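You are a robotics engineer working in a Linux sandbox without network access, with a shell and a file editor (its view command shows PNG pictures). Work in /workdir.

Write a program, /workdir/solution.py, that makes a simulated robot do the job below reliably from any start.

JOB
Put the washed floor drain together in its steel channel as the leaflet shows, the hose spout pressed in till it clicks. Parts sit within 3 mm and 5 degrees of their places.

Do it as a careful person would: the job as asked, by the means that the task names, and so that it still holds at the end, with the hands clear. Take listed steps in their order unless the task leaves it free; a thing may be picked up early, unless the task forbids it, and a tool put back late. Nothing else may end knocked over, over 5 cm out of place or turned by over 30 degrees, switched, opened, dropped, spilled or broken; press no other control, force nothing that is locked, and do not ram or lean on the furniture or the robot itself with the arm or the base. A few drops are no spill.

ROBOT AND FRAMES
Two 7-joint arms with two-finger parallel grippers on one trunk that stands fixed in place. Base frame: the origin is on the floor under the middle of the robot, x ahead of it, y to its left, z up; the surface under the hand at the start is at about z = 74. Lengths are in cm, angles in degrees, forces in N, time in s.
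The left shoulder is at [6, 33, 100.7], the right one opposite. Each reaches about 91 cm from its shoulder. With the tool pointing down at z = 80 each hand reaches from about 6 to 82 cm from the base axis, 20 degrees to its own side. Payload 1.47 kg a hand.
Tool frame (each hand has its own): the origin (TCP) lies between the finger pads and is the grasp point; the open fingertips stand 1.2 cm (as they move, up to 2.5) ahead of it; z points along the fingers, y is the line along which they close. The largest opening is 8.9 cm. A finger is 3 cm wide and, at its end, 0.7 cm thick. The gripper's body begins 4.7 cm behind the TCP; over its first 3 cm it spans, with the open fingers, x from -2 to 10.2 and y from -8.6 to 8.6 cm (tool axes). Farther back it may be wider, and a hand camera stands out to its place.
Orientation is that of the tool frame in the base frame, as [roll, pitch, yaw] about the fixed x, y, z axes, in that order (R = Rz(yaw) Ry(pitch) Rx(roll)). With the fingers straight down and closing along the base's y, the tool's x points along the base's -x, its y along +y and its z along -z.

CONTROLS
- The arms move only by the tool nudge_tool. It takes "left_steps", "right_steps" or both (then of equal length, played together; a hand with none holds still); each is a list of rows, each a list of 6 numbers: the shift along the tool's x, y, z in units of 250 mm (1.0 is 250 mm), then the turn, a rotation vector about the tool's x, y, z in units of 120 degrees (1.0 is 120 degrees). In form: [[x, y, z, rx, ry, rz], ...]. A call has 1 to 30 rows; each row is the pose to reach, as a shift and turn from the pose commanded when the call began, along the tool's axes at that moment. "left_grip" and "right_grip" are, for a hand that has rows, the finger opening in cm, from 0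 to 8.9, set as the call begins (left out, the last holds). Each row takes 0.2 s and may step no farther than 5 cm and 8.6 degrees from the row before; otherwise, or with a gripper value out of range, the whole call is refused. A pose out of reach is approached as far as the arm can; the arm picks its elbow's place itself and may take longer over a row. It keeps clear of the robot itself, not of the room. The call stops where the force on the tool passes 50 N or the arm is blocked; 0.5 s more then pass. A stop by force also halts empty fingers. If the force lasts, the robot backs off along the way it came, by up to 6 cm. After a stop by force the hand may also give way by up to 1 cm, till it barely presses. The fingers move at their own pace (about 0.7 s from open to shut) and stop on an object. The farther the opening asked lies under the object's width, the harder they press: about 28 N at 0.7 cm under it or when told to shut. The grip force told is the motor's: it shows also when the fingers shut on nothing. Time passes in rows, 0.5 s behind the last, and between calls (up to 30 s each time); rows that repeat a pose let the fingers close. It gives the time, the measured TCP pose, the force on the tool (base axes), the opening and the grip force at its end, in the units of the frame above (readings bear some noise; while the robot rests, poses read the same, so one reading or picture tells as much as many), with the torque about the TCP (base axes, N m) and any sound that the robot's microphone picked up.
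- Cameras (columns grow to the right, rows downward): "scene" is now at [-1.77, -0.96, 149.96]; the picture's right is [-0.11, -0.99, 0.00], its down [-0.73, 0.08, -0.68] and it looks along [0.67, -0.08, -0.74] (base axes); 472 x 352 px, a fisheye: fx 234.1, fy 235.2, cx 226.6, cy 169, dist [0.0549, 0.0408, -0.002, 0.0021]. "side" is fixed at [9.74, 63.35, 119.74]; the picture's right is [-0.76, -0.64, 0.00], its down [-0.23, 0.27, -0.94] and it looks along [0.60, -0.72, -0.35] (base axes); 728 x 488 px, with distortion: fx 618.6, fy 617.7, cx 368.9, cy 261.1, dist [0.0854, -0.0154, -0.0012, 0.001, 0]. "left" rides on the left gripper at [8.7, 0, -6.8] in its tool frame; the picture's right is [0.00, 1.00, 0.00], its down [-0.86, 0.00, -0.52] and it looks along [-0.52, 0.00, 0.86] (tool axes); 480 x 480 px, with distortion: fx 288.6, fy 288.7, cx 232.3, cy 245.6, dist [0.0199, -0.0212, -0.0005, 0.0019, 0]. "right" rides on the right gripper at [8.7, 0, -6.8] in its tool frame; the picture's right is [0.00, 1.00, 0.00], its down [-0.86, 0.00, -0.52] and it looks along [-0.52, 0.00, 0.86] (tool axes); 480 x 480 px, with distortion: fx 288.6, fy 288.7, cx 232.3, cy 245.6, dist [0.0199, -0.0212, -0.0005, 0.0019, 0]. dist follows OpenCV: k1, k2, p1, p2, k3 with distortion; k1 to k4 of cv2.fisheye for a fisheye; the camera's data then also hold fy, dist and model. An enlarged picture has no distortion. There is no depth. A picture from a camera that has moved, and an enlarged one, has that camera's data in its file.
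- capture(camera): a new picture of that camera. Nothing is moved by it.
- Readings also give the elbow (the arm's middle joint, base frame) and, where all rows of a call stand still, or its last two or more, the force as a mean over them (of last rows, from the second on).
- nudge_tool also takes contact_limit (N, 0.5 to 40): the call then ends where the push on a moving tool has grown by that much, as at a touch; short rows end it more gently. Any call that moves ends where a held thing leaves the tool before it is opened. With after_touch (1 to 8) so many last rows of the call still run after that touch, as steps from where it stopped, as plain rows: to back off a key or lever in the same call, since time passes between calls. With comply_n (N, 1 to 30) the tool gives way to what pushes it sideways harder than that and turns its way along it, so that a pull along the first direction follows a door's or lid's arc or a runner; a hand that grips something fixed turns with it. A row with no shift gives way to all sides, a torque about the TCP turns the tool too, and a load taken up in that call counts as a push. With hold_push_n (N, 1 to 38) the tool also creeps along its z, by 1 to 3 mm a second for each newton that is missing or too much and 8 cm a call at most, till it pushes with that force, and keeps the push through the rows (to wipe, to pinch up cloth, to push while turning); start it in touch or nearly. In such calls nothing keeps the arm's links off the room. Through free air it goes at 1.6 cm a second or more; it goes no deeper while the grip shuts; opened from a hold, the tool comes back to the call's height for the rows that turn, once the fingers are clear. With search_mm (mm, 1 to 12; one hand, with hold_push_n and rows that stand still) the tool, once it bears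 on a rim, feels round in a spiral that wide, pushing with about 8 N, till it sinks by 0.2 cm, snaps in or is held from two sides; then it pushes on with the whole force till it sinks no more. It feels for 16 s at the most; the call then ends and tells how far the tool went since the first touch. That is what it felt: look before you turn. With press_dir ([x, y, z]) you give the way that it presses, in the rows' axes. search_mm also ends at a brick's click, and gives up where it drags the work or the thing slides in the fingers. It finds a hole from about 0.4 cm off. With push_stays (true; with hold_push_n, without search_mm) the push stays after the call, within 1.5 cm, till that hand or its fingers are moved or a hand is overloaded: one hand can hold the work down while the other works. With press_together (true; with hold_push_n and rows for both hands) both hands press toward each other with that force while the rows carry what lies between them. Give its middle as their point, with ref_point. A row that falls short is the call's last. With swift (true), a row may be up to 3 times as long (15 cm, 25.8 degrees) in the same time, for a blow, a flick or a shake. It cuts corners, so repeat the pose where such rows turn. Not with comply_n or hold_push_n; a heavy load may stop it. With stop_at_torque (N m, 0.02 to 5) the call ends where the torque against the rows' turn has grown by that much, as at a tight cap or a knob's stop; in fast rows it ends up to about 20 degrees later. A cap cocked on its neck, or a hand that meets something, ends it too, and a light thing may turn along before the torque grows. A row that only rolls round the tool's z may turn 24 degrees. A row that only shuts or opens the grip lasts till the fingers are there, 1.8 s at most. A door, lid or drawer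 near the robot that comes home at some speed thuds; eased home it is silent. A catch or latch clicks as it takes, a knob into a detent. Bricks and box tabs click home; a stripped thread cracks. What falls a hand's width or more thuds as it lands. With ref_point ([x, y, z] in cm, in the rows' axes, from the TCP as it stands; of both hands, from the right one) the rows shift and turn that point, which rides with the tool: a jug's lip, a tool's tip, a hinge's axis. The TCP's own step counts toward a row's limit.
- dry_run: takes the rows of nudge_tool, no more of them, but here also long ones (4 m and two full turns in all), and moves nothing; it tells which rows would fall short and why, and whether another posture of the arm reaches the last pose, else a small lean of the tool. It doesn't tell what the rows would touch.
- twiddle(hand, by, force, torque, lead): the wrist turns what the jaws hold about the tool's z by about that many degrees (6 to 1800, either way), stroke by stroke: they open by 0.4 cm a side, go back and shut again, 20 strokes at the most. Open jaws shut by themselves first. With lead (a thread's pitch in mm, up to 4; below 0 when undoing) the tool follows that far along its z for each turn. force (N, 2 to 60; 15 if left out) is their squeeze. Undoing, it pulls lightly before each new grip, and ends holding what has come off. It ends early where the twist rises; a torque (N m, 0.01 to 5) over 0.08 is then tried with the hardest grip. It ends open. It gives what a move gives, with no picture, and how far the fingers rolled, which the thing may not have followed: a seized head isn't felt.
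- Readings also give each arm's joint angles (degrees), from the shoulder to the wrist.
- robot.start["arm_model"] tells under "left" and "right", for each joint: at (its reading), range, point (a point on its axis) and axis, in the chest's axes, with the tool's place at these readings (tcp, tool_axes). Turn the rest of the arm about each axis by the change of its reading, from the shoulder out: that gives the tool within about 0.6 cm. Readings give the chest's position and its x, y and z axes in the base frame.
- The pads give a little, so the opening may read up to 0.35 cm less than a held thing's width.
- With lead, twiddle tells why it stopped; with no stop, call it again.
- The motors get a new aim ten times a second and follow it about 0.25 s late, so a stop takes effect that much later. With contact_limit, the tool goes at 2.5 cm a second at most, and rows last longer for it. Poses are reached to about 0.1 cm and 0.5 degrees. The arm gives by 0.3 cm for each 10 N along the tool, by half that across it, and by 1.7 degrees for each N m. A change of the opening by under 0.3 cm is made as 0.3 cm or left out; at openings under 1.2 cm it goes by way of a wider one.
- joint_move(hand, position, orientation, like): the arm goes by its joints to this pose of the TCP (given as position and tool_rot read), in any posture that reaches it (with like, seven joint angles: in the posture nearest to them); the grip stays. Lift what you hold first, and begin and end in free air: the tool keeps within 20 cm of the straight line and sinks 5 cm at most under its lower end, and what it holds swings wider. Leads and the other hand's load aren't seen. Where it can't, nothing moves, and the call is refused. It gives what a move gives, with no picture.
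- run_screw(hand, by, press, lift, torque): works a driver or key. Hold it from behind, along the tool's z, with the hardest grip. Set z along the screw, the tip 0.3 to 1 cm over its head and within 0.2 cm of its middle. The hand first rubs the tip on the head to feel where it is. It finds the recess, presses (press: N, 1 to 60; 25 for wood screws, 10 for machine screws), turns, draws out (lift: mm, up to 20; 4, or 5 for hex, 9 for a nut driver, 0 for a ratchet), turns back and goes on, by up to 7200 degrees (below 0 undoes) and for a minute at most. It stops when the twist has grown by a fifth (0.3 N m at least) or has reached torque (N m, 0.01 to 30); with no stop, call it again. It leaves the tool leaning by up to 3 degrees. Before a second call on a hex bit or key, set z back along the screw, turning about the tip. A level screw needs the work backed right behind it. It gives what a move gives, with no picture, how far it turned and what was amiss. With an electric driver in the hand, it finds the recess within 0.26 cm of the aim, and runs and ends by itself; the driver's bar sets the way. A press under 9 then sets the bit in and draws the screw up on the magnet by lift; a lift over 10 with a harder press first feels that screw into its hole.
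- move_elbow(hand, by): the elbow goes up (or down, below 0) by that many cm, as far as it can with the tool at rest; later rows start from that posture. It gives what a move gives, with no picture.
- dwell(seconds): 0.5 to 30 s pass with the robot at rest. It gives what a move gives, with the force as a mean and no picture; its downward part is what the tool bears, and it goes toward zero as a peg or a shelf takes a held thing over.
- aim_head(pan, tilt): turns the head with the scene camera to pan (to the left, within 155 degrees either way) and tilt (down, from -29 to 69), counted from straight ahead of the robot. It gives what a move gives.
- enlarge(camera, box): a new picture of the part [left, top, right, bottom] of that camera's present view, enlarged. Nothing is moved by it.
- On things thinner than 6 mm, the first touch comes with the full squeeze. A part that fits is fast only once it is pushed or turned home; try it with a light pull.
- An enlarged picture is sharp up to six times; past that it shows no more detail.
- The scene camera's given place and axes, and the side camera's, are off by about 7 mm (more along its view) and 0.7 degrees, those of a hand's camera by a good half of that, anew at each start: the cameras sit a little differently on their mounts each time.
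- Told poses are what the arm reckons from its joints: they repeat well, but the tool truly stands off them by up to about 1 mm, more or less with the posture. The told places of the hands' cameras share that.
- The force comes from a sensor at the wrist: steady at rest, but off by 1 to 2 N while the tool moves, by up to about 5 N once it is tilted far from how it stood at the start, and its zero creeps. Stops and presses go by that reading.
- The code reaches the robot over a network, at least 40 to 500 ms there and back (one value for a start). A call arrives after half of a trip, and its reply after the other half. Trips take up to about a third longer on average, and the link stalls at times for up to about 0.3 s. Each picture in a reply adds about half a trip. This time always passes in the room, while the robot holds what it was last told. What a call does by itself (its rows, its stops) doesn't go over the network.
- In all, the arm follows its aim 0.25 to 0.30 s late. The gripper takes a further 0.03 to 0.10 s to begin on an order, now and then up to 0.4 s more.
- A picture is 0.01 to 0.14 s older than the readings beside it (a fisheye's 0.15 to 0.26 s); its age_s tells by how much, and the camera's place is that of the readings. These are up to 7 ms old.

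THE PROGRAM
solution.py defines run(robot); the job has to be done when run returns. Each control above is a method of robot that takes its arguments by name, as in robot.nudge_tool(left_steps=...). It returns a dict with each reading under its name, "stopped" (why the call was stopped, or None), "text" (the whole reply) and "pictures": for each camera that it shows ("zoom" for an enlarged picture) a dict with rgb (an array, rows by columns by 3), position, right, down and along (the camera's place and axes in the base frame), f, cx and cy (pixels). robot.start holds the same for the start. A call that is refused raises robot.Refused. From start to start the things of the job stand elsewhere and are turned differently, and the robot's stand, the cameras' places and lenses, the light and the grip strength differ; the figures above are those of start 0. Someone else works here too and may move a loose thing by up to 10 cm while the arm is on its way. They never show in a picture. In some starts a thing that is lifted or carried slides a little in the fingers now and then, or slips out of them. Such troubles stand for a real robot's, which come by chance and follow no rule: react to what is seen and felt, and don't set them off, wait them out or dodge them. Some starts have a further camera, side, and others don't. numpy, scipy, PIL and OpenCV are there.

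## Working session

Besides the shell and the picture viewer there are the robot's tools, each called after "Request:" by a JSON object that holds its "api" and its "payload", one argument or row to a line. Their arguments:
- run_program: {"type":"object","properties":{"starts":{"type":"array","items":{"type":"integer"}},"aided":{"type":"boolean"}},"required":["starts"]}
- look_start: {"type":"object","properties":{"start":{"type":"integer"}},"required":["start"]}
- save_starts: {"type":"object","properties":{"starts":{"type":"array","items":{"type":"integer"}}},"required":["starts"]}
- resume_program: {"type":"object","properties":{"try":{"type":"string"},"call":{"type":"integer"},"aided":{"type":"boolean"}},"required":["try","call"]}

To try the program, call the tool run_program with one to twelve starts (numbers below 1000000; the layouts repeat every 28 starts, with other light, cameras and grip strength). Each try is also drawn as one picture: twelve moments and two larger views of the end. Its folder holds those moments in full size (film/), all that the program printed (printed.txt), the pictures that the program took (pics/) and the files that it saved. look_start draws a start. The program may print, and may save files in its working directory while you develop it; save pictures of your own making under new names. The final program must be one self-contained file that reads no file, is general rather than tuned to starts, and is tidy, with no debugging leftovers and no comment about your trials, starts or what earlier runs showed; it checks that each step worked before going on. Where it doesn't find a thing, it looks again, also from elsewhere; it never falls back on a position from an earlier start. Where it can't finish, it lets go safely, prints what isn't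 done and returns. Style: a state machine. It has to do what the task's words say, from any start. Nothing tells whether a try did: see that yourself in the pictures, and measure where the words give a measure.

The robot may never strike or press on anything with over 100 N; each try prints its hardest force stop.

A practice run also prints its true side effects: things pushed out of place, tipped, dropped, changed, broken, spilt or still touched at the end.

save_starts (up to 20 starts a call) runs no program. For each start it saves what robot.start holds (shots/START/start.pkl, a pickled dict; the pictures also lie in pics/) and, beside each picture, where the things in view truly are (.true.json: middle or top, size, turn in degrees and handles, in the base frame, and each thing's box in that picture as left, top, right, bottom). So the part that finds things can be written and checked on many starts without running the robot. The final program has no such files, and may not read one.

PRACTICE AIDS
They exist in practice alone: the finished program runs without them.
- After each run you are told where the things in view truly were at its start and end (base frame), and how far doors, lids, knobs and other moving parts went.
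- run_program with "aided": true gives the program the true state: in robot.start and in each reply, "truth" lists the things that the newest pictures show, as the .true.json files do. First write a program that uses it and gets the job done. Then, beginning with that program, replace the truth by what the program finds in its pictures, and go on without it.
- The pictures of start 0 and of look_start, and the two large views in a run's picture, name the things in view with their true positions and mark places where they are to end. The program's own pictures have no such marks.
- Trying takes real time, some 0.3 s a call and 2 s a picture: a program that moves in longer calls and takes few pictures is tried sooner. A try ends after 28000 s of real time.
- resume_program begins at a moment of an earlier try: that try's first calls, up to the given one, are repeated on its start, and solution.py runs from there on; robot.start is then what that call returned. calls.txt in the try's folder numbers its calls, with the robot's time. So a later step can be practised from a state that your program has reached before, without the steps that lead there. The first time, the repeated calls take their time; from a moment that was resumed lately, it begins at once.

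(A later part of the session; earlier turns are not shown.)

```bash
cd /workdir && cat dev/src/50_hand.py
```

```text
# ---------------------------------------------------------------- the robot

class Trouble(Exception):
    """A step did not work out."""


class Lost(Trouble):
    """The part is not where it should be."""


class Link:
    """The robot's controls, with its latest readings and a count of the clicks it has heard."""

    def __init__(self, robot):
        self.robot, self.reading, self.clicks = robot, dict(robot.start), 0

    def call(self, control, **arguments):
        try:
            reply = getattr(self.robot, control)(**arguments)
        except self.robot.Refused as refusal:
            raise Trouble(f'{control} was refused: {refusal}') from refusal
        self.reading.update(reply)
        self.clicks += bool(re.search('heard:.*(snap|click)', reply['text']))
        return reply


class Hand:
    """One arm with its gripper and camera, and the part that it holds."""

    def __init__(self, link, name):
        self.link, self.name, self.arm, self.camera = link, name, Arm(link.reading, name), Camera()
        self.bias = np.zeros(3)     # added to its readings, so that both hands agree on where the channel is
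        self.lens = View.of(link.reading['pictures'][name], Camera(), None)
        self.lens_pose = inv(self.pose) @ self.lens.told
        self.home = shift(30, 50 * self.arm.side, 108) @ aim(0, 15)
        self.other = self.load = self.grip = None
        self.asked = WIDEST

    def read(self, what):
        return np.array(self.link.reading[f'{self.name}_{what}'], float)

    @property
    def pose(self):
        return shift(self.read('position') + self.bias) @ turn('xyz', self.read('tool_rot'))

    @property
    def posture(self):
        return self.read('joint angles')

    @property
    def width(self):
        return float(self.read('width'))

    @property
    def balls(self):
        return np.vstack([placed(sweep(self.width), self.pose), self.arm.limbs(self.posture[None])[0]])

    @property
    def load_balls(self):
        """What it holds, as balls in the tool's frame."""
        points = put(inv(self.grip.pose), self.load.shape.sparse) if self.load else np.zeros((0, 3))
        return dots(points, 0.3)

    @property
    def bulk(self):
        return np.vstack([self.balls, placed(self.load_balls, self.pose)])

    def look(self, point=None, radius=None):
        """A picture of the surroundings of a point, or of all that the camera sees."""
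        size = self.lens.size.min()
        corner, side = np.zeros(2), size
        if point is not None:
            local = put(inv(self.pose @ self.lens_pose @ self.camera.mount), point)
            depth = max(local[2], 1)
            side = np.clip(2 * radius * self.lens.focus * norm(local) / depth ** 2, size / 5, size)
            corner = np.clip(local[:2] / depth * self.lens.focus + self.lens.centre - side / 2, 0, size - side)
        reply = self.link.call('enlarge', camera=self.name, box=[int(v) for v in (*corner, *(corner + side))])
        view = View.of(reply['pictures']['zoom'], self.camera, np.vstack([self.balls, self.other.balls]))
        view.told = shift(self.bias) @ view.told
        self.mind_loads()
        return view

    def mind_loads(self):
        """Keeps track of what the hands hold, and notices when it is gone."""
        for hand in (self.other, self):
            part = hand.load
            if part:
                part.pose = hand.pose @ inv(hand.grip.pose)
                if hand.width < hand.asked + 0.2:
                    hand.load = None
                    raise Lost(f'the {part.kind.name} has slipped out of the fingers')

    def play(self, poses, opening=None, **options):
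        """Runs through these poses; tells whether it got to the end."""
        if opening is not None:
            options[f'{self.name}_grip'] = self.asked = float(np.clip(opening, 0, WIDEST))
        for chunk in np.array_split(poses, (len(poses) + 29) // 30):
            start = self.pose
            rows = [np.r_[put(inv(start), T[:3, 3]) / 25, rotation_vector(start, T) / 120].tolist() for T in chunk]
            reply = self.link.call('nudge_tool', **{f'{self.name}_steps': rows}, **options)
            options.pop(f'{self.name}_grip', None)
            self.mind_loads()
            if reply['stopped'] or (apart(self.pose, chunk[-1]) > (1, 4)).any():
                return False
        return True

    def set_fingers(self, opening):
        self.play([self.pose] * 4, opening)

    def take(self, part, grip):
        self.set_fingers(grip.width - 1)
        if not -0.55 < self.width - grip.width < 0.35:
            raise Trouble(f'the fingers closed to {self.width:.1f} cm on the {part.kind.name}')
        self.load, self.grip = part, replace(grip, pose=inv(part.pose) @ self.pose)

    def release(self, opening):
        self.load = None
        self.set_fingers(opening)

    def back_off(self, scene):
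        """Gets clear of whatever it was near to, and unwinds an arm that has twisted out of its usual posture."""
        if not self.load and self.read('grip_force') > 2.5:
            self.set_fingers(self.width + LOOSENING)
        if gap(self.bulk, self.other.bulk) < 4 and not self.load:
            self.move(self.pose @ shift(0, 0, -STANDOFF))
        self.lift(scene)
        q, cost = self.arm.solve(shift(0, 0, 9) @ self.pose[None])
        if np.isfinite(cost[0]) and np.abs(q[0] - self.posture).max() > 70 and gap(self.bulk, self.other.bulk) > 15:
            self.rise(9)
            self.swing(self.pose)

    def move(self, goal):
        """Goes straight to goal through free air; coming off a push, that takes a second go."""
        for _ in range(2):
            if self.play(line(self.pose, goal, 2, 4) + [goal]):
                return
            if self.link.reading['stopped']:
                break
        raise Trouble(f'the {self.name} hand was held up')

    def feel(self, goal, force, step):
        """Goes straight toward goal until the force has grown by so much; tells whether it got there."""
        return self.play(line(self.pose, goal, step, 2), contact_limit=force)

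    def trim(self, goal):
        """Takes out what is left between the tool and goal."""
        if (apart(self.pose, goal) > (0.07, 0.4)).any():
            self.move(goal)

    def rise(self, height):
        if height > 0.1:
            self.move(shift(0, 0, height) @ self.pose)

    def lift(self, scene):
        """Rises to the travelling height."""
        self.rise(scene.aloft().table + 1 - (self.bulk[:, 2] - self.bulk[:, 3]).min())

    def swing(self, goal):
        """Goes to goal by its joints, into the posture that the planner reckons with; this takes much free air."""
        angles = Rotation.from_matrix(goal[:3, :3]).as_euler('xyz', degrees=True)
        self.link.call('joint_move', hand=self.name, position=(goal[:3, 3] - self.bias).tolist(),
                       orientation=angles.tolist(), like=self.arm.solve(goal[None])[0][0].tolist())
        self.link.call('dwell', seconds=0.5)
        self.mind_loads()
        if (apart(self.pose, goal) > (1, 4)).any():
            raise Trouble(f'the {self.name} hand did not arrive')

    def raise_elbow(self):
        """Brings the elbow back up if it has drifted aside."""
        q, cost = self.arm.solve(self.pose[None])
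        if np.isinf(cost[0]) or norm(self.arm.forward(q)[1][0, 3] - self.read('elbow')) > 5:
            self.link.call('move_elbow', hand=self.name, by=15)
            self.mind_loads()

    def way_to(self, goal, scene, opening=None):
        width = max(self.width, opening or 0)
        return plan_way(self.arm, self.posture, goal, width, self.load_balls, scene, self.other.bulk)

    def travel(self, goal, scene, opening=None):
        """Goes to goal around everything in the scene; where it falls short, it plans anew."""
        self.lift(scene)
        for _ in range(3):
            way = self.way_to(goal, scene.aloft(), opening)
            if way is None:
                raise Trouble(f'there is no free way for the {self.name} hand')
            rows, stride = [self.pose], (2.2, 4.5) if self.load else (3.2, 6.5)
            for T, following in zip(way, [*way[1:], goal]):
                if (apart(rows[-1], following) > stride).any():
                    rows.append(T)
            for leg in np.array_split(rows[1:] + [goal, goal], len(rows) // 13 + 1):
                arrived, opening = self.play(leg, opening), None
                if 'force' in (self.link.reading['stopped'] or ''):
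                    raise Trouble(f'the {self.name} hand met something')
                self.raise_elbow()
                if not arrived:
                    break
            else:
                return
        raise Trouble(f'the {self.name} hand did not arrive')

    def park(self, scene):
        if apart(self.pose, self.home)[0] > 3:
            self.travel(self.home, scene)

    def look_at(self, points, scene, earlier=(), margin=2, leans=range(-30, 61, 15)):
        """Goes to where these points show well, and takes a picture of them."""
        middle = points.mean(0)
        for goal in plan_looks(self, points, scene, earlier, leans):
            if self.way_to(goal, scene) is not None:
                self.travel(goal, scene)
                return self.look(middle, norm(points - middle, axis=1).max() + margin)
        raise Trouble(f'the {self.name} hand finds no place to look from')
```

```bash
cd /workdir && cat dev/src/40_planning.py
```

```text
# ---------------------------------------------------------------- arm and planning

HEADROOM = 11       # the arms travel this high over the table: clear of the channel, wherever it may have been moved
STANDOFF = 7        # how far a hand stays back before and after a handover
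OVERRUN = 0.35      # by how much a part may come down deeper than it is meant to
LOOSENING = 0.8     # how far the fingers open to let go in a narrow place
DETOURS = ((4, 0), (3, 4), (9, 5), (15, 3), (15, 12), (2, 12))      # up, and back toward the shoulder


class Arm:
    """The kinematics of one arm. Its postures keep the elbow up and the third joint at zero."""

    def __init__(self, start, name):
        model = start['arm_model'][name]
        self.chest = pose(np.array(start['chest axes']).T, start['chest position'])
        self.at, self.points, self.axes = np.array(model['at']), np.array(model['point']), unit(np.array(model['axis']))
        self.tool = pose(Rotation.from_matrix(np.array(model['tool_axes']).T).as_matrix(), model['tcp'])
        self.mirror = np.sign(self.axes[0, 2])
        self.shoulder = put(self.chest, self.points[1])
        self.side = np.sign(self.shoulder[1])
        tool, joints = self.forward(np.zeros((1, 7)))
        self.tool_at_zero = (inv(self.chest) @ tool[0])[:3, :3]
        self.wrist = put(inv(tool[0]), joints[0, 5]) @ self.tool_at_zero.T
        self.upper, self.fore = np.diff(joints[0, [1, 3, 5]], axis=0) @ self.chest[:3, :3] @ (1j, 0, 1)

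    def forward(self, q):
        """The tool's poses and the joints' places for a stack of postures."""
        T, joints = np.tile(self.chest, (len(q), 1, 1)), []
        for point, axis, angle in zip(self.points, self.axes, np.radians(q - self.at).T):
            joints.append(put(T, point))
            link = np.tile(np.eye(4), (len(q), 1, 1))
            link[:, :3, :3] = Rotation.from_rotvec(angle[:, None] * axis).as_matrix()
            link[:, :3, 3] = point - link[:, :3, :3] @ point
            T = T @ link
        return T @ self.tool, np.stack(joints, 1)

    def solve(self, poses):
        """The postures for a stack of tool poses, and how awkward each is (infinite if out of reach)."""
        poses = inv(self.chest) @ poses
        R = poses[:, :3, :3] @ self.tool_at_zero.T
        base = poses[:, :3, 3] + R[:, :, 2] * self.wrist[2] - self.points[1]
        a, b, offset = abs(self.upper), abs(self.fore), 0 * base
        for _ in range(12):
            wrist = base + offset
            pan, reach = np.arctan2(wrist[:, 1], wrist[:, 0]), wrist[:, 2] + 1j * norm(wrist[:, :2], axis=1)
            bend = np.arccos(np.clip((abs(reach) ** 2 - a * a - b * b) / (2 * a * b), -1, 1))
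            upper = np.angle(reach / (a + b * np.exp(1j * bend)))
            pitch = upper + bend - np.angle(self.fore)
            fore = Rotation.from_euler('ZY', np.c_[pan, pitch]).as_matrix()
            hand = np.swapaxes(fore, 1, 2) @ R
            before, offset = offset, unit(fore[:, :, 2] - R[:, :, 2] * hand[:, 2, 2:]) * -self.wrist[0]
        lift = upper - np.angle(self.upper)
        q = np.degrees(np.c_[pan, lift, 0 * pan, pitch - lift, np.arctan2(hand[:, 1, 2], hand[:, 0, 2]),
                             np.arccos(np.clip(hand[:, 2, 2], -1, 1)), np.arctan2(hand[:, 2, 1], -hand[:, 2, 0])])
        q[:, ::2] *= self.mirror
        fine = ((norm(offset - before, axis=1) < 0.05) & (np.abs(q[:, [0, 1, 4, 6]]) < (120, 105, 150, 160)).all(1)
                & (q[:, 3] > 36) & (q[:, 3] < 165) & (q[:, 5] > 12) & (q[:, 5] < 160))
        cost = (2 * ramp(q[:, 3], 65, 36) ** 2 + ramp(q[:, 3], 130, 165) + ramp(q[:, 5], 40, 12) ** 2
                + 0.5 * (q[:, 4] / 100) ** 2 + 0.5 * (q[:, 6] / 140) ** 4)
        return q, np.where(fine, cost, np.inf)

    def limbs(self, q):
        """The balls of forearm and upper arm for a stack of postures."""
        joints = self.forward(q)[1]
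        shoulder, elbow, wrist = joints[:, 1], joints[:, 3], joints[:, 5]
        centres = np.hstack([np.linspace(wrist, elbow, 7, axis=1), np.linspace(elbow, shoulder, 4, axis=1)])
        return np.dstack([centres, np.full(centres.shape[:2], 6.0)])

    def body(self, q, width):
        return np.concatenate([placed(sweep(width), self.forward(q)[0]), self.limbs(q)], 1)


@dataclass
class Scene:
    """What stands in the way: the table top and some things; the gripper may come closer to them by slack."""
    table: float
    things: list
    slack: float = 0

    def aloft(self):
        return Scene(self.table + HEADROOM, self.things)

    def climb(self, shape, T):
        """How far a thing at pose T has to rise to travel."""
        return max(self.table + HEADROOM + 1.8 - put(T, shape.sparse)[:, 2].min(), 3)

    def room(self, balls, limit=1.5):
        room = np.minimum(balls[..., 2] - balls[..., 3] - self.table, limit)
        for thing in self.things:
            room = np.minimum(room, thing.shape.room(put(inv(thing.pose), balls[..., :3]), balls[..., 3], limit))
        return room

    def bears(self, shape, T):
        """Whether a thing could lie at this pose: neither afloat nor sunk into something."""
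        skin, core = (dots(put(T, shape.middle + k * (shape.cloud - shape.middle))) for k in (1, 0.5))
        return self.room(skin).min() < 0.5 and self.room(core).min() > 0.16

    def tightness(self, widths, poses):
        """How close the gripper comes to anything at these openings and poses; infinite if it would touch."""
        balls = placed(sweep(*widths), poses)
        room, finger = self.room(balls) + self.slack, balls[..., 3] < 0.5
        fingers, rest = room[finger].min(), room[~finger].min()
        if fingers < 0.08 or rest < 0.4:
            return np.inf
        return ramp(fingers, 0.3, 0.08) * 0.3 + ramp(rest, 1.5, 0.4) ** 2 * 1.5


def route(climb, aside=(0, 0, 0)):
    """The shifts that lead out from a place: first aside, then up."""
    return np.array([shift(p) for p in (*steps(np.zeros(3), aside, 0.5)[:-1], *steps(aside, aside + climb * UP, 1))])


def beside(points):
    """How far points in the channel's frame stay outside its rim, seen from above."""
    return (np.abs(points[:, :2]) - CHANNEL.half[:2]).max(1).min()


def ways_out(thing, channel):
    """The shortest level shifts after which a thing can be lifted past the channel's rim; more if it lies far under."""
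    points = put(inv(channel.pose) @ thing.pose, thing.shape.sparse)
    if points[:, 2].max() > 7 or beside(points) > 2:
        return [np.zeros(3)]
    ways = [np.zeros(3)] * int(beside(points) > 0.4)
    for heading in range(0, 360, 30):
        for way in steps(np.zeros(3), turn('z', heading)[:3, 0] * 14, 0.5)[1:]:
            if CHANNEL.room(points + way, np.zeros(len(points)), 1).min() < 0.15:
                break
            if beside(points + way) > 2 and norm(way) > 2:
                ways.append(channel.pose[:3, :3] @ way)
                break
    return sorted(ways, key=norm)[:3 if beside(points) > -4 else 6]


def best_pose(arm, poses, scene, tightness, routes, extra=0):
    """The handiest of these tool poses from which the arm can also follow one of the routes: (cost, index, route)."""
    q, cost = arm.solve(poses)
    cost, best, ends = cost + extra, (np.inf, None, None), np.array([shifts[-1] for shifts in routes])
    for i in np.argsort(cost):
        if cost[i] >= best[0]:
            break
        if cost[i] + tightness(poses[[i]]) >= best[0]:
            continue
        for shifts, above, cost_above in zip(routes, *arm.solve(ends @ poses[i])):
            total = cost[i] + cost_above / 3 + 0.3 * norm(shifts[-1, :2, 3])
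            if (total < best[0] and np.abs(above - q[i]).max() < 60
                    and scene.room(arm.limbs(np.array([q[i], above]))).min() > 0.5):
                total += tightness(shifts @ poses[i])
                best = (total, i, shifts) if total < best[0] else best
    return best


def plan_pick(arm, thing, grip, scene, routes, tried):
    """How to take a thing out of a scene with this grip, rather not as already tried: (cost, tool pose, route)."""
    def tightness(poses):
        around = scene.tightness((grip.opening, grip.width), poses)
        return around if np.isinf(around) else around + Scene(-np.inf, [thing]).tightness([grip.opening], poses)

    poses = thing.swivelled(grip.swivel) @ thing.kind.spins @ grip.pose
    poses = poses[(poses[:, 2, 2] < -0.45) & (np.abs(poses[:, 2, 1]) < (0.5 if thing.kind.spin else 0.35))]
    if not len(poses):
        return np.inf, None, None
    extra = 1.5 * (1 + poses[:, 2, 2])
    for T in tried:
        change = (poses - T)[:, :3]
        extra += 2.5 * (norm(change[..., 3], axis=1) < 1.5) * (norm(change[..., :3], axis=(1, 2)) < 0.6)
    cost, i, shifts = best_pose(arm, poses, scene, tightness, routes, extra)
    return cost, None if i is None else poses[i], shifts


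def plan_release(arm, grip, places, scene, climb, extra=0):
    """How to bring a held part down to one of these poses and let go: (cost, index)."""
    tightness = partial(scene.tightness, (grip.width, grip.width + LOOSENING))
    return best_pose(arm, places @ grip.pose, scene, tightness, [route(climb)], extra)[:2]


def plan_handover(giver, given, taker, taken, kind, scene):
    """Where in the air the taker can get its grip on a part that the giver holds: (cost, part's pose, taker's grip)."""
    def clearance(grip):
        room = 1
        for back, (still, moving) in product((0, 1, 2, 4), ((given, grip), (grip, given))):
            room = min(room, gap(placed(sweep(still.width), still.pose),
                                 placed(sweep(moving.width, moving.opening), moving.pose @ shift(0, 0, -back))))
            if room < 0.3:
                break
        return room

    takes = np.array([shift(x, 0, scene.table + z) @ aim(-taker.side * heading, lean) @ turn('z', roll)
                      for (x, z), heading, lean, roll
                      in product(((46, 24), (54, 27)), (45, 70, 95), range(15, 91, 15), range(0, 360, 30))])
    q_take, cost_take = taker.solve(takes)
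    cost_take += taker.solve(takes @ shift(0, 0, -STANDOFF))[1]
    best = np.inf, None, None
    for spin in kind.spins:
        grip = replace(taken, pose=spin @ taken.pose)
        room = clearance(grip)
        if room < 0.3:
            continue
        gives = takes @ inv(grip.pose) @ given.pose
        q_give, cost = giver.solve(gives)
        cost += giver.solve(gives @ shift(0, 0, -STANDOFF))[1] + cost_take + 3 * (1 - room)
        for i in np.argsort(cost)[:6]:
            if cost[i] < best[0]:
                a, b = taker.body(q_take[[i]], grip.opening)[0], giver.body(q_give[[i]], given.width)[0]
                limbs = min(gap(taker.limbs(q_take[[i]])[0], b), gap(giver.limbs(q_give[[i]])[0], a))
                if limbs > 4 and scene.aloft().room(np.vstack([a, b])).min() > 1:
                    best = cost[i], takes[i] @ inv(grip.pose), grip
    return best


def plan_way(arm, start, goal, width, load, scene, other):
    """Tool poses that lead from the posture start to goal, clear of the scene and of the other arm's balls."""
    def free(a, b):
        postures = steps(a, b, 2)
        balls = np.concatenate([arm.body(postures, width), placed(load, arm.forward(postures)[0])], 1)
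        return min(scene.room(balls).min(), min(gap(row, other) for row in balls[::2]) - 1)

    def detours(T):
        inward = unit((arm.shoulder - T[:3, 3]) * (1, 1, 0))
        poses = [shift(UP * up + inward * back) @ T for up, back in DETOURS]
        q, cost = arm.solve(np.array(poses + [T @ shift(0, 0, -10)]))
        return [[]] + [[posture] for posture in q[np.isfinite(cost)]]

    end = arm.solve(goal[None])[0][0]
    needed = min(1.2, free(start, start) - 0.25, free(end, end) - 0.25)
    ways = [[start, *a, *b, end] for a, b in product(detours(arm.forward(start[None])[0][0]), detours(goal))]
    clear = lru_cache(None)(lambda a, b: free(np.array(a), np.array(b)) >= needed)
    for way in sorted(ways, key=lambda way: norm(np.diff(way, axis=0), axis=1).sum()):
        legs = list(zip(way, way[1:]))
        if all(clear(tuple(a), tuple(b)) for a, b in legs):
            return arm.forward(np.vstack([steps(a, b, 0.5) for a, b in legs]))[0]
    return None


def plan_looks(hand, points, scene, earlier, leans, count=3):
    """Tool poses that show these points on a slant and otherwise than the earlier views did, the best first."""
    middle, arm, lens, other, load = points.mean(0), hand.arm, hand.lens_pose, hand.other.bulk, hand.load_balls
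    near = max(21, 1.9 * norm(points - middle, axis=1).max())
    choices = list(product(range(0, 360, 15), leans, np.radians((31, 14)), (1, 1.25, 1.6, 2.1)))
    poses = np.array([shift(middle) @ aim(heading, lean) @ shift(-lens[:3, 3])
                      @ shift(near * far * np.sin(a), 0, -near * far * np.cos(a)) for heading, lean, a, far in choices])
    cameras = poses @ lens
    sights = unit(middle - cameras[:, :3, 3])
    q, cost = arm.solve(poses)
    cost += 1.5 * np.array(choices)[:, 3] + np.abs(angle_between(sights, -UP) - 32) / 12
    cost += norm(q - hand.posture, axis=1) / 120
    for view in earlier:
        cost += 3 * ramp(angle_between(sights, middle - view.eye), 45, 10)
        cost += 2 * ramp(angle_between(cameras[:, :3, 0], view.T[:3, 0]), 70, 20)
    local = put(inv(cameras), points)
    cost += 8 * (np.abs(local[..., :2]).max(-1) > 0.76 * local[..., 2]).mean(1)
    best = []
    for i in np.argsort(cost)[:np.isfinite(cost).sum()]:
        if len(best) == count and cost[i] > best[-1][0]:
            break
        body = np.vstack([arm.body(q[[i]], hand.width)[0], placed(load, poses[i])])
        if scene.aloft().room(body).min() >= 1.5 and gap(body, other) > 4:
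            hidden = 1 - in_sight(cameras[i, :3, 3], points, np.vstack([body, other]), scene.things).mean()
            best = sorted(best + [(cost[i] + 10 * hidden, i)])[:count]
    return [poses[i] for _, i in best]
```

```bash
cd /workdir && sed -n 1,420p dev/src/60_job.py
```

```text
# ---------------------------------------------------------------- the job

class State(Enum):
    PREPARE = auto()
    SURVEY = auto()
    CALIBRATE = auto()
    TAKE_STOCK = auto()
    NEXT_PART = auto()
    SEARCH = auto()
    FIND = auto()
    PLAN = auto()
    MAKE_ROOM = auto()
    DRAW_NEAR = auto()
    PICK = auto()
    INSPECT = auto()
    HAND_OVER = auto()
    PUT_DOWN = auto()
    SEAT = auto()
    CHECK = auto()
    PRESS = auto()
    REVIEW = auto()
    PUSH_BACK = auto()
    RECOVER = auto()
    LET_GO = auto()
    FINISH = auto()
    END = auto()


AFTER_TROUBLE = {State.PUSH_BACK: State.FINISH, State.LET_GO: State.FINISH, State.FINISH: State.END}


@dataclass
class Move:
    """A planned step: the state that carries it out, with the hand, the grip, the pose and the route that it needs."""
    cost: float = np.inf
    state: State = None
    hand: Hand = None
    grip: Grip = None
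    target: np.ndarray = None
    route: np.ndarray = None


def cheapest(moves):
    return min(moves, key=lambda move: move.cost, default=Move())


@dataclass
class Effort:
    """What has been tried with the present part, so that no failure is repeated in the same way."""
    clicks: int = 0             # those heard before it
    steps: int = 0
    troubles: int = 0
    troubles_in_hand: int = 0
    searches: int = 0
    presses: int = 0
    last_seen: np.ndarray = None
    picks: list = field(default_factory=list)
    refusing_seats: list = field(default_factory=list)
    false_spots: list = field(default_factory=list)
    poor_views: list = field(default_factory=list)


TABLE = 74
# Where a hand looks over the table from, round by round: x, y (to its own side), z, heading (outward), lean.
OVERVIEWS = ((50, 20, 112, 0, 42), (56, 38, 111, -10, 36), (44, 24, 112, 0, 12), (44, 46, 112, 20, 40),
             (42, 4, 112, 0, 36), (62, 14, 111, 0, 22))
HEAD_PANS = (0, 12, -12)
CALIBRATION_LEANS = ((45, 55), (0, 10), (0, 10), (0, 10), (45, 55))
GLIMPSED, SURE, PLAIN = 1.2, 1.4, 1.9   # scores by which a thing counts as seen from afar, from close by, beyond doubt
SUPPORTED = 0.36                        # the share of its outline that has to show where a thing is expected
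# How a held part may have slid: along the tool's x and z, and about its y.
SMALL_SLIPS = ((0, 0, 0), (0, 0, 14), (0, 0, -14), (0.6, 0, 0), (-0.6, 0, 0), (0, 0.6, 0))
LARGE_SLIPS = tuple(product((0, -1.2, 1.2), (0, 1), (0, -20, 20, -40, 40, -65, 65)))
NUDGES = ((0, 0), (0, 0.15), (0, -0.15), (0.15, 0), (-0.15, 0))
PUSHES = (24, 33, 40)
GIVE = 0.07                             # how far arm and fingers give, in cm for each newton
GRIP_ERROR = 0.15                       # by how much a grip may turn out tighter at the seat than it was planned
SHOVE = 4                               # how far the channel is pushed at a time to make room
ASTRAY = 4.5                            # from farther off its place than this, it is pushed back in the end
DRAW = 5                                # how far the grate is drawn nearer at a time
MOST_STEPS = 100                        # for one part


class Job:
    def __init__(self, robot):
        self.link = Link(robot)
        self.hands = left, right = Hand(self.link, 'left'), Hand(self.link, 'right')
        left.other, right.other = right, left
        self.table = TABLE
        self.leaflet, self.channel = Thing(KINDS['leaflet']), Thing(KINDS['channel'])
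        self.parts = [Thing(KINDS[name]) for name in ORDER]
        self.grate = self.parts[ORDER.index('grate')]
        self.hand, self.part, self.move, self.effort = left, None, None, Effort()
        self.overviews, self.rounds, self.reviews, self.calibrated, self.lost = [], 0, 0, False, False
        self.shoved = np.zeros(3)

    def run(self, state=State.PREPARE):
        while state is not State.END:
            self.effort.steps += 1
            if self.effort.steps > MOST_STEPS and state is not State.FINISH:
                state = State.LET_GO
            try:
                state = getattr(self, state.name.lower())()
            except (Trouble, ValueError, IndexError, cv2.error) as trouble:     # also a degenerate view or plan
                print(f'{state.name}: {trouble}')
                self.lost |= isinstance(trouble, Lost)
                state = AFTER_TROUBLE.get(state, State.RECOVER)
        missing = [part.kind.name for part in self.parts if not part.done]
        print('Not done: ' + ', '.join(missing) if missing else 'The drain is put together.')

    # ---- what is known

    def others(self, *things):
        return [t for t in (self.leaflet, self.channel, *self.parts) if t.pose is not None and t not in things]

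    def scene(self, *without):
        return Scene(self.table, self.others(*without, *(hand.load for hand in self.hands)))

    @property
    def drain(self):
        return [self.channel] + [part for part in self.parts if part.done]

    @property
    def cover(self):
        """The thing by which the drain's place is told: the grate once it is on, till then the channel."""
        return self.grate if self.grate.done else self.channel

    @property
    def free_seats(self):
        """The poses in the channel's frame that the present part may end in."""
        kind = self.part.kind
        taken = [part.seat for part in self.drain if part.kind is kind]
        return np.concatenate([seat @ kind.spins for seat in kind.seats if all(apart(seat, T)[0] > 1 for T in taken)])

    @property
    def clicked(self):
        return self.link.clicks > self.effort.clicks

    def misfit(self, part):
        """A part's shift from its seat, and its angle to it."""
        T = inv(self.channel.pose) @ part.pose
        angle = apart(part.seat, T)[1] if part.kind.spin else angle_between(T[:3, 2], UP)
        return put(T, part.shape.middle) - put(part.seat, part.shape.middle), angle

    def entered(self, part):
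        """Whether a part stands in the guide that leads to its seat."""
        off, angle = self.misfit(part)
        return norm(off[:2]) < 0.8 and off[2] < part.kind.mouth + 0.3 and angle < 16

    def place_drain(self, T):
        """Takes T for the cover's pose, and moves the whole drain with it."""
        cover = self.cover
        T = min(T @ cover.kind.spins, key=lambda spun: apart(spun, cover.pose)[1])
        self.channel.pose = flattened(T if cover is self.channel else T @ inv(cover.seat))
        for part in self.drain[1:]:
            part.pose = self.channel.pose @ part.seat

    def nearest_hand(self, point):
        return min(self.hands, key=lambda hand: norm(point - hand.arm.shoulder) - 5 * (hand is self.hand))

    def use(self, hand):
        hand.other.park(self.scene())
        self.hand = hand
        return hand

    # ---- measuring and handling

    def take_overviews(self):
        x, y, z, heading, lean = OVERVIEWS[self.rounds % len(OVERVIEWS)]
        self.rounds += 1
        self.overviews = []
        for hand in (self.hand, self.hand.other):
            goal = shift(x, y * hand.arm.side, z) @ aim(heading * hand.arm.side, lean)
            self.use(hand).travel(goal, self.scene(), WIDEST)
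            self.overviews.append(hand.look())
            if hand.camera.table_tint is None:
                hand.camera.table_tint = np.median(self.overviews[-1].tint()[0][100:300].reshape(-1, 2), axis=0)

    def score(self, kind, T, views, others):
        """How well the views bear out a thing, less what speaks against that place."""
        middle = put(T, kind.shape.middle)
        disproved = sum(norm(middle - spot) < 2.5 for spot in self.effort.false_spots)
        colourless = kind.colour == 'grey' and kind.seats and middle[2] > self.table + 6
        absurd = len(views) > 1 and self.calibrated and not Scene(self.table, others).bears(kind.shape, T)
        return judge(kind, T, views, others) - 0.3 * disproved + 0.3 * bool(colourless) - 0.6 * absurd

    def spot(self, things, spread):
        """Looks for these things in the overviews; the best matches get their places first."""
        others, found = self.others(), []
        for kind, view in product(dict.fromkeys(thing.kind for thing in things), self.overviews):
            for T in search(kind, view, np.array([62, view.eye[1], self.table]), 45, others, spread):
                found.append((self.score(kind, T, self.overviews, others), Thing(kind, T)))
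        for score, match in sorted(found, key=lambda pair: -pair[0]):
            wanted = [thing for thing in things if thing.kind is match.kind and thing.pose is None]
            if score > GLIMPSED and wanted and not any(match.overlaps(other) for other in self.others()):
                wanted[0].pose = match.pose

    def spot_leaflet(self):
        """Looks for the leaflet, whose print faces the robot, with the head's camera: only that one sees all of it."""
        kind, others = self.leaflet.kind, self.others(self.leaflet)
        self.link.call('aim_head', pan=HEAD_PANS[self.rounds % len(HEAD_PANS)], tilt=44)
        picture = self.link.call('enlarge', camera='scene', box=[100, 45, 355, 300])['pictures']['zoom']
        view = View.of(picture, Camera(), np.vstack([hand.balls for hand in self.hands]))
        matcher = Matcher(view, kind, np.array([85, 0, self.table]), others)
        rests = np.array([kind.resting(*kind.tilts, heading) for heading in range(-40, 41, 8)])
        guesses = [matcher.best(shift(85, y, self.table + z) @ rests, 15)[1]
                   for y, z in product((-25, 0, 25), (0, -2.5, 2.5))]
        T, support = best_fit(LEAFLET, guesses, [view], others, (3, 3, 3, 0.02, 0.02, 0.3))
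        if support > SUPPORTED and judge(kind, T, [view], others) > SURE:
            self.leaflet.pose = shift(*T[:2, 3], self.table) @ kind.resting(*kind.tilts, heading_of(T))

    def measure_leaflet(self):
        """Draws the leaflet's pose onto the overviews, which show its foot."""
        leaflet = self.leaflet
        if leaflet.pose is not None:
            guesses = [shift(x, y, 0) @ leaflet.pose for x, y in product((0, -2, 2), repeat=2)]
            T, support = best_fit(LEAFLET, guesses, self.overviews, self.others(leaflet), ON_TABLE)
            leaflet.pose = T if support > SUPPORTED + 0.14 else leaflet.pose

    def ranked(self, poses, views):
        """Poses of the present part with their scores, the likeliest first."""
        kind, others = self.part.kind, self.others(self.part)
        scored = [(self.score(kind, T, views, others), T) for T in poses
                  if not any(Thing(kind, T).overlaps(other) for other in others if other.kind is kind)]
        return sorted(scored, key=lambda pair: -pair[0]) or [(0, None)]

    def refitted(self, ranking, views, spread):
        """The best of a ranking's first poses once they are fitted to all these views, with its score."""
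        shape, others = self.part.shape, self.others(self.part)
        poses = [best_fit(shape, [T], views, others, spread)[0] for score, T in ranking[:4] if score]
        return self.ranked(poses, views)[0]

    def measure_drain(self, views, least=SUPPORTED):
        cover = self.cover
        T, support = best_fit(cover.shape, [cover.pose], views, self.others(cover), LEVEL)
        if support < (least if apart(T, cover.pose)[0] < 0.3 else SUPPORTED):
            raise Trouble('the channel is not where it was')
        self.place_drain(T)

    def search_drain(self, view, spread):
        """The cover's pose in a view, wherever it may have been moved; None if it does not show."""
        cover, others = self.cover, self.others(*self.drain)
        poses = search(cover.kind, view, cover.pose[:3, 3], 14, others, spread, 2)
        poses.append(best_fit(cover.shape, [cover.pose], [view], others, spread)[0])
        T = max(poses, key=lambda T: judge(cover.kind, T, [view], others))
        if fit(cover.shape, T, [view], others, spread, FINE)[1] > SUPPORTED:
            return min(T @ cover.kind.spins, key=lambda spun: apart(spun, cover.pose)[1])
        return None

    def spot_loose_grate(self, view):
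        """Looks whether the grate lies askew on the channel and hides it."""
        grate, others = self.grate, self.others(self.grate, *self.drain)
        if not (grate.done or grate is self.part) or any(hand.load is grate for hand in self.hands):
            return False
        poses = search_tumbled(grate.kind, view, [put(self.channel.pose, (0, 0, 11.6))], 8, others)
        T, support = best_fit(GRATE, poses, [view], others, LOOSE)
        if support > SUPPORTED + 0.08:
            grate.pose, grate.done = T, False
        return grate.pose is T

    def locate_drain(self, hand):
        """Finds the drain afresh, in two views that agree; returns them."""
        views, found = [], []
        for _ in range(4):
            views.append(hand.look_at(self.channel.top, self.scene(), views, margin=2 if found else 12))
            T = self.search_drain(views[-1], LEVEL)
            if T is None and self.spot_loose_grate(views[-1]):
                T = self.search_drain(views[-1], LEVEL)
            if T is not None:
                found = [view for view in found if apart(T, self.cover.pose)[0] < 1] + views[-1:]
                self.place_drain(T)
            if len(found) == 2:
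                self.measure_drain(found)
                return found
        raise Trouble('the channel does not show')

    def measure_load(self, hand, views):
        """Finds how the held part sits in the fingers."""
        part, tool = hand.load, hand.pose
        for slips in (SMALL_SLIPS, LARGE_SLIPS):
            guesses = [tool @ shift(x, 0, z) @ turn('y', a) @ inv(hand.grip.pose) for x, z, a in slips]
            T, support = best_fit(part.shape, guesses, views, self.others(part), IN_HAND, tool[:3, :3])
            if support > SUPPORTED + 0.08:
                break
        if support < SUPPORTED:
            raise Trouble(f'the {part.kind.name} does not show in the fingers')
        part.pose, hand.grip = T, replace(hand.grip, pose=inv(T) @ tool)

    def leave(self, climb):
        """Lets go and rises; a part that clings to a finger is gripped again."""
        hand, part = self.hand, self.part
        hand.release(hand.grip.width + LOOSENING)
        inward = put(inv(hand.grip.pose), part.shape.middle)[1]
        if abs(inward) > 1.5 and not part.kind.spin:
            hand.move(hand.pose @ shift(0, np.sign(inward) * LOOSENING / 2, 0))
            hand.set_fingers(hand.grip.width + 2 * LOOSENING)
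        before = hand.pose
        hand.rise(3)
        view, others = hand.look(part.middle + 1.5 * UP, part.shape.radius + 3), self.others(part)
        stayed = fit(part.shape, part.pose, [view], others, LOOSE)
        came = fit(part.shape, hand.pose @ inv(before) @ part.pose, [view], others, LOOSE)
        if came[1] > max(stayed[1], SUPPORTED) and came[0][2, 3] - part.pose[2, 3] > 2:
            part.pose = hand.pose @ inv(hand.grip.pose)
            hand.take(part, hand.grip)
            raise Trouble(f'the {part.kind.name} clings to a finger')
        hand.rise(climb - 3)

    def shove(self):
        """Pushes the channel along as planned, and finds it again."""
        hand, start = self.use(self.move.hand), self.move.target
        hand.travel(shift(0, 0, 6) @ start, self.scene(), WIDEST)
        if not hand.feel(start, 6, 0.4):
            raise Trouble('the fingers met something')
        self.shoved += unit(self.move.route[:3, 3]) * SHOVE
        hand.feel(self.move.route @ start, 30, 0.25)
        hand.move(start)
        self.locate_drain(hand)

    # ---- planning

    def plan_seat(self, hand, grip):
        if not grip.final:
            return Move()
        kind, seats = self.part.kind, self.free_seats
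        scene = replace(self.scene(self.part), slack=GRIP_ERROR if hand.load else 0)
        places = self.channel.pose @ shift(0, 0, kind.entry - OVERRUN) @ seats
        detour = [apart(hand.pose, place @ grip.pose) @ (0.01, 0.004) * bool(hand.load) for place in places]
        refused = [sum(2 * (apart(seat, T) < (1, 20)).sum() for T in self.effort.refusing_seats) for seat in seats]
        climb = scene.climb(kind.shape, places[0])
        cost, i = plan_release(hand.arm, grip, places, scene, climb, np.add(detour, refused))
        return Move(cost, State.SEAT, hand, grip, None if i is None else seats[i])

    def seating_grips(self, hand):
        """A few different grips with which this hand could seat the part."""
        grips = [grip for grip in self.part.kind.grips if not grip.swivel]
        return distinct(grips, 4, lambda grip: np.isfinite(self.plan_seat(hand, grip).cost))

    def plan_hand_over(self, hand, grip, takes):
        kind, scene, moves = self.part.kind, self.scene(self.part), []
        for take in takes:
            cost, place, taken = plan_handover(hand.arm, grip, hand.other.arm, take, kind, scene)
            if place is not None:
                moves.append(Move(3 + cost + taken.cost, State.HAND_OVER, hand, taken, place))
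        return cheapest(moves)

    def plan_put_down(self, hand, grip):
        """The best way to lay the held part on a free spot: upright, else as it can rest, else to tip over."""
        kind, scene, moves = self.part.kind, self.scene(self.part), []
        spots = np.array([(x, y, self.table + 2) for x, y in product(range(36, 69, 4), range(-40, 41, 4))], float)
        room = Scene(-np.inf, scene.things).room(dots(spots, kind.shape.radius), 7)
        cost = np.abs(spots[:, :2] - (46, 10 * hand.arm.side)).sum(1) / 6 - room
        spots = spots[np.argsort(np.where(room > 1, cost, np.inf))[:min((room > 1).sum(), 12):2]]
        ways = [(12 if tilt else 6, [T @ kind.spins for T in rests]) for tilt, rests in zip(kind.tilts, kind.rests)]
        ways.append((16, [kind.grounded(aim(heading, 10) @ inv(grip.pose)) for heading in range(0, 360, 20)]))
        for penalty, rests in ways:
            places = np.array([shift(x, y, self.table) @ rests for x, y, _ in spots]).reshape(-1, 4, 4)
            places = places[(places @ grip.pose)[:, 2, 2] < -0.4]
            if len(places):
                aside = np.abs(places[:, 1, 3]) / 30
                cost, i = plan_release(hand.arm, grip, shift(0, 0, 0.15) @ places, scene, HEADROOM + 1.8, aside)
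                moves.append(Move(cost + penalty, State.PUT_DOWN, hand, grip, None if i is None else places[i]))
        return cheapest(moves)

    def plan_regrip(self, hand, grip, takes):
        """The best way to a new grip: one of those that the other hand takes, or any after laying the part down."""
        return cheapest([self.plan_hand_over(hand, grip, takes), self.plan_put_down(hand, grip)])

    def plan_shove(self, gain, spared):
        """The best way to push the channel along with both fingers, past the spared things; gain rates each shift."""
        scene, moves = self.scene(), []
        for heading, hand in product((0, 90, 180, 270), self.hands):
            frame = self.channel.pose @ turn('z', heading)
            way = frame[:3, 0] * SHOVE
            if gain(way) < 0.5 or Scene(-np.inf, spared).room(self.channel.swept(way)).min() < 0.3:
                continue
            side = frame @ shift(-CHANNEL.half[heading // 90 % 2] - 2.6, 0, 7.8)
            poses = np.array([side @ aim(back, lean) @ shift(0, 0, -fingertip(WIDEST))
                              for back, lean in product((0, 180), (0, 12, -12))])
            push = shift(frame[:3, 0] * (SHOVE + 1))
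            tightness, strain = partial(scene.tightness, [WIDEST]), hand.arm.solve(push @ poses)[1]
            cost, i, _ = best_pose(hand.arm, poses, scene, tightness, [route(6)], strain)
            if i is not None:
                cost += 16 - gain(way) + 15 * (norm(self.shoved + way) > ASTRAY)
                moves.append(Move(cost, State.MAKE_ROOM, hand, None, poses[i], push))
        return cheapest(moves)

    def plan_room(self):
        """The best way to push the channel off the part, which its feet may graze."""
        part, to_channel = self.part, inv(self.channel.pose)
        points = put(part.pose, part.shape.sparse)

        def gain(way):
            grazed = cKDTree(self.channel.swept(way)[:, :3]).query(points)[0] < 0.6
            before, after = (beside(put(to_channel, [part.middle - p])) for p in (0, way))
            return (after - before - 8 * grazed.mean()) * (norm(self.shoved + way) < ASTRAY + SHOVE)

        if points[:, 2].max() > self.table + 7 or beside(put(to_channel, points)) > 7:
            return Move()
        return self.plan_shove(gain, self.others(part, *self.drain))

    def plan_draw(self):
        """The best way to draw the grate nearer over the table, with both fingertips on its face."""
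        grate, scene, loose, moves = self.grate, self.scene(), Scene(-np.inf, self.others(self.grate)), []
        spots = put(grate.pose, list(product(range(-12, 13, 3), (-4.4, 0, 4.4), (0.9,))))
        for hand, bearing in product(self.hands, (0, -30, 30, -55, 55)):
            x, y, _ = grate.middle - hand.arm.shoulder
            heading = np.degrees(np.arctan2(y, x))
            way = turn('z', heading + bearing)[:3, 0] * -DRAW
            if loose.room(grate.swept(way)).min() < 0.5:
                continue
            poses = np.array([shift(p) @ fingertips(heading, lean, 3) for p in spots for lean in range(15, 51, 5)])
            lever = np.abs(np.cross(unit(way), poses[:, :3, 3] - grate.middle)[:, 2])
            cost, i, _ = best_pose(hand.arm, poses, scene, partial(scene.tightness, [3]), [route(4, way)], lever / 4)
            if i is not None:
                moves.append(Move(cost + abs(bearing) / 20, State.DRAW_NEAR, hand, None, poses[i], shift(way)))
        return cheapest(moves)

    def picks(self, grips, worth=lambda: np.inf):
```

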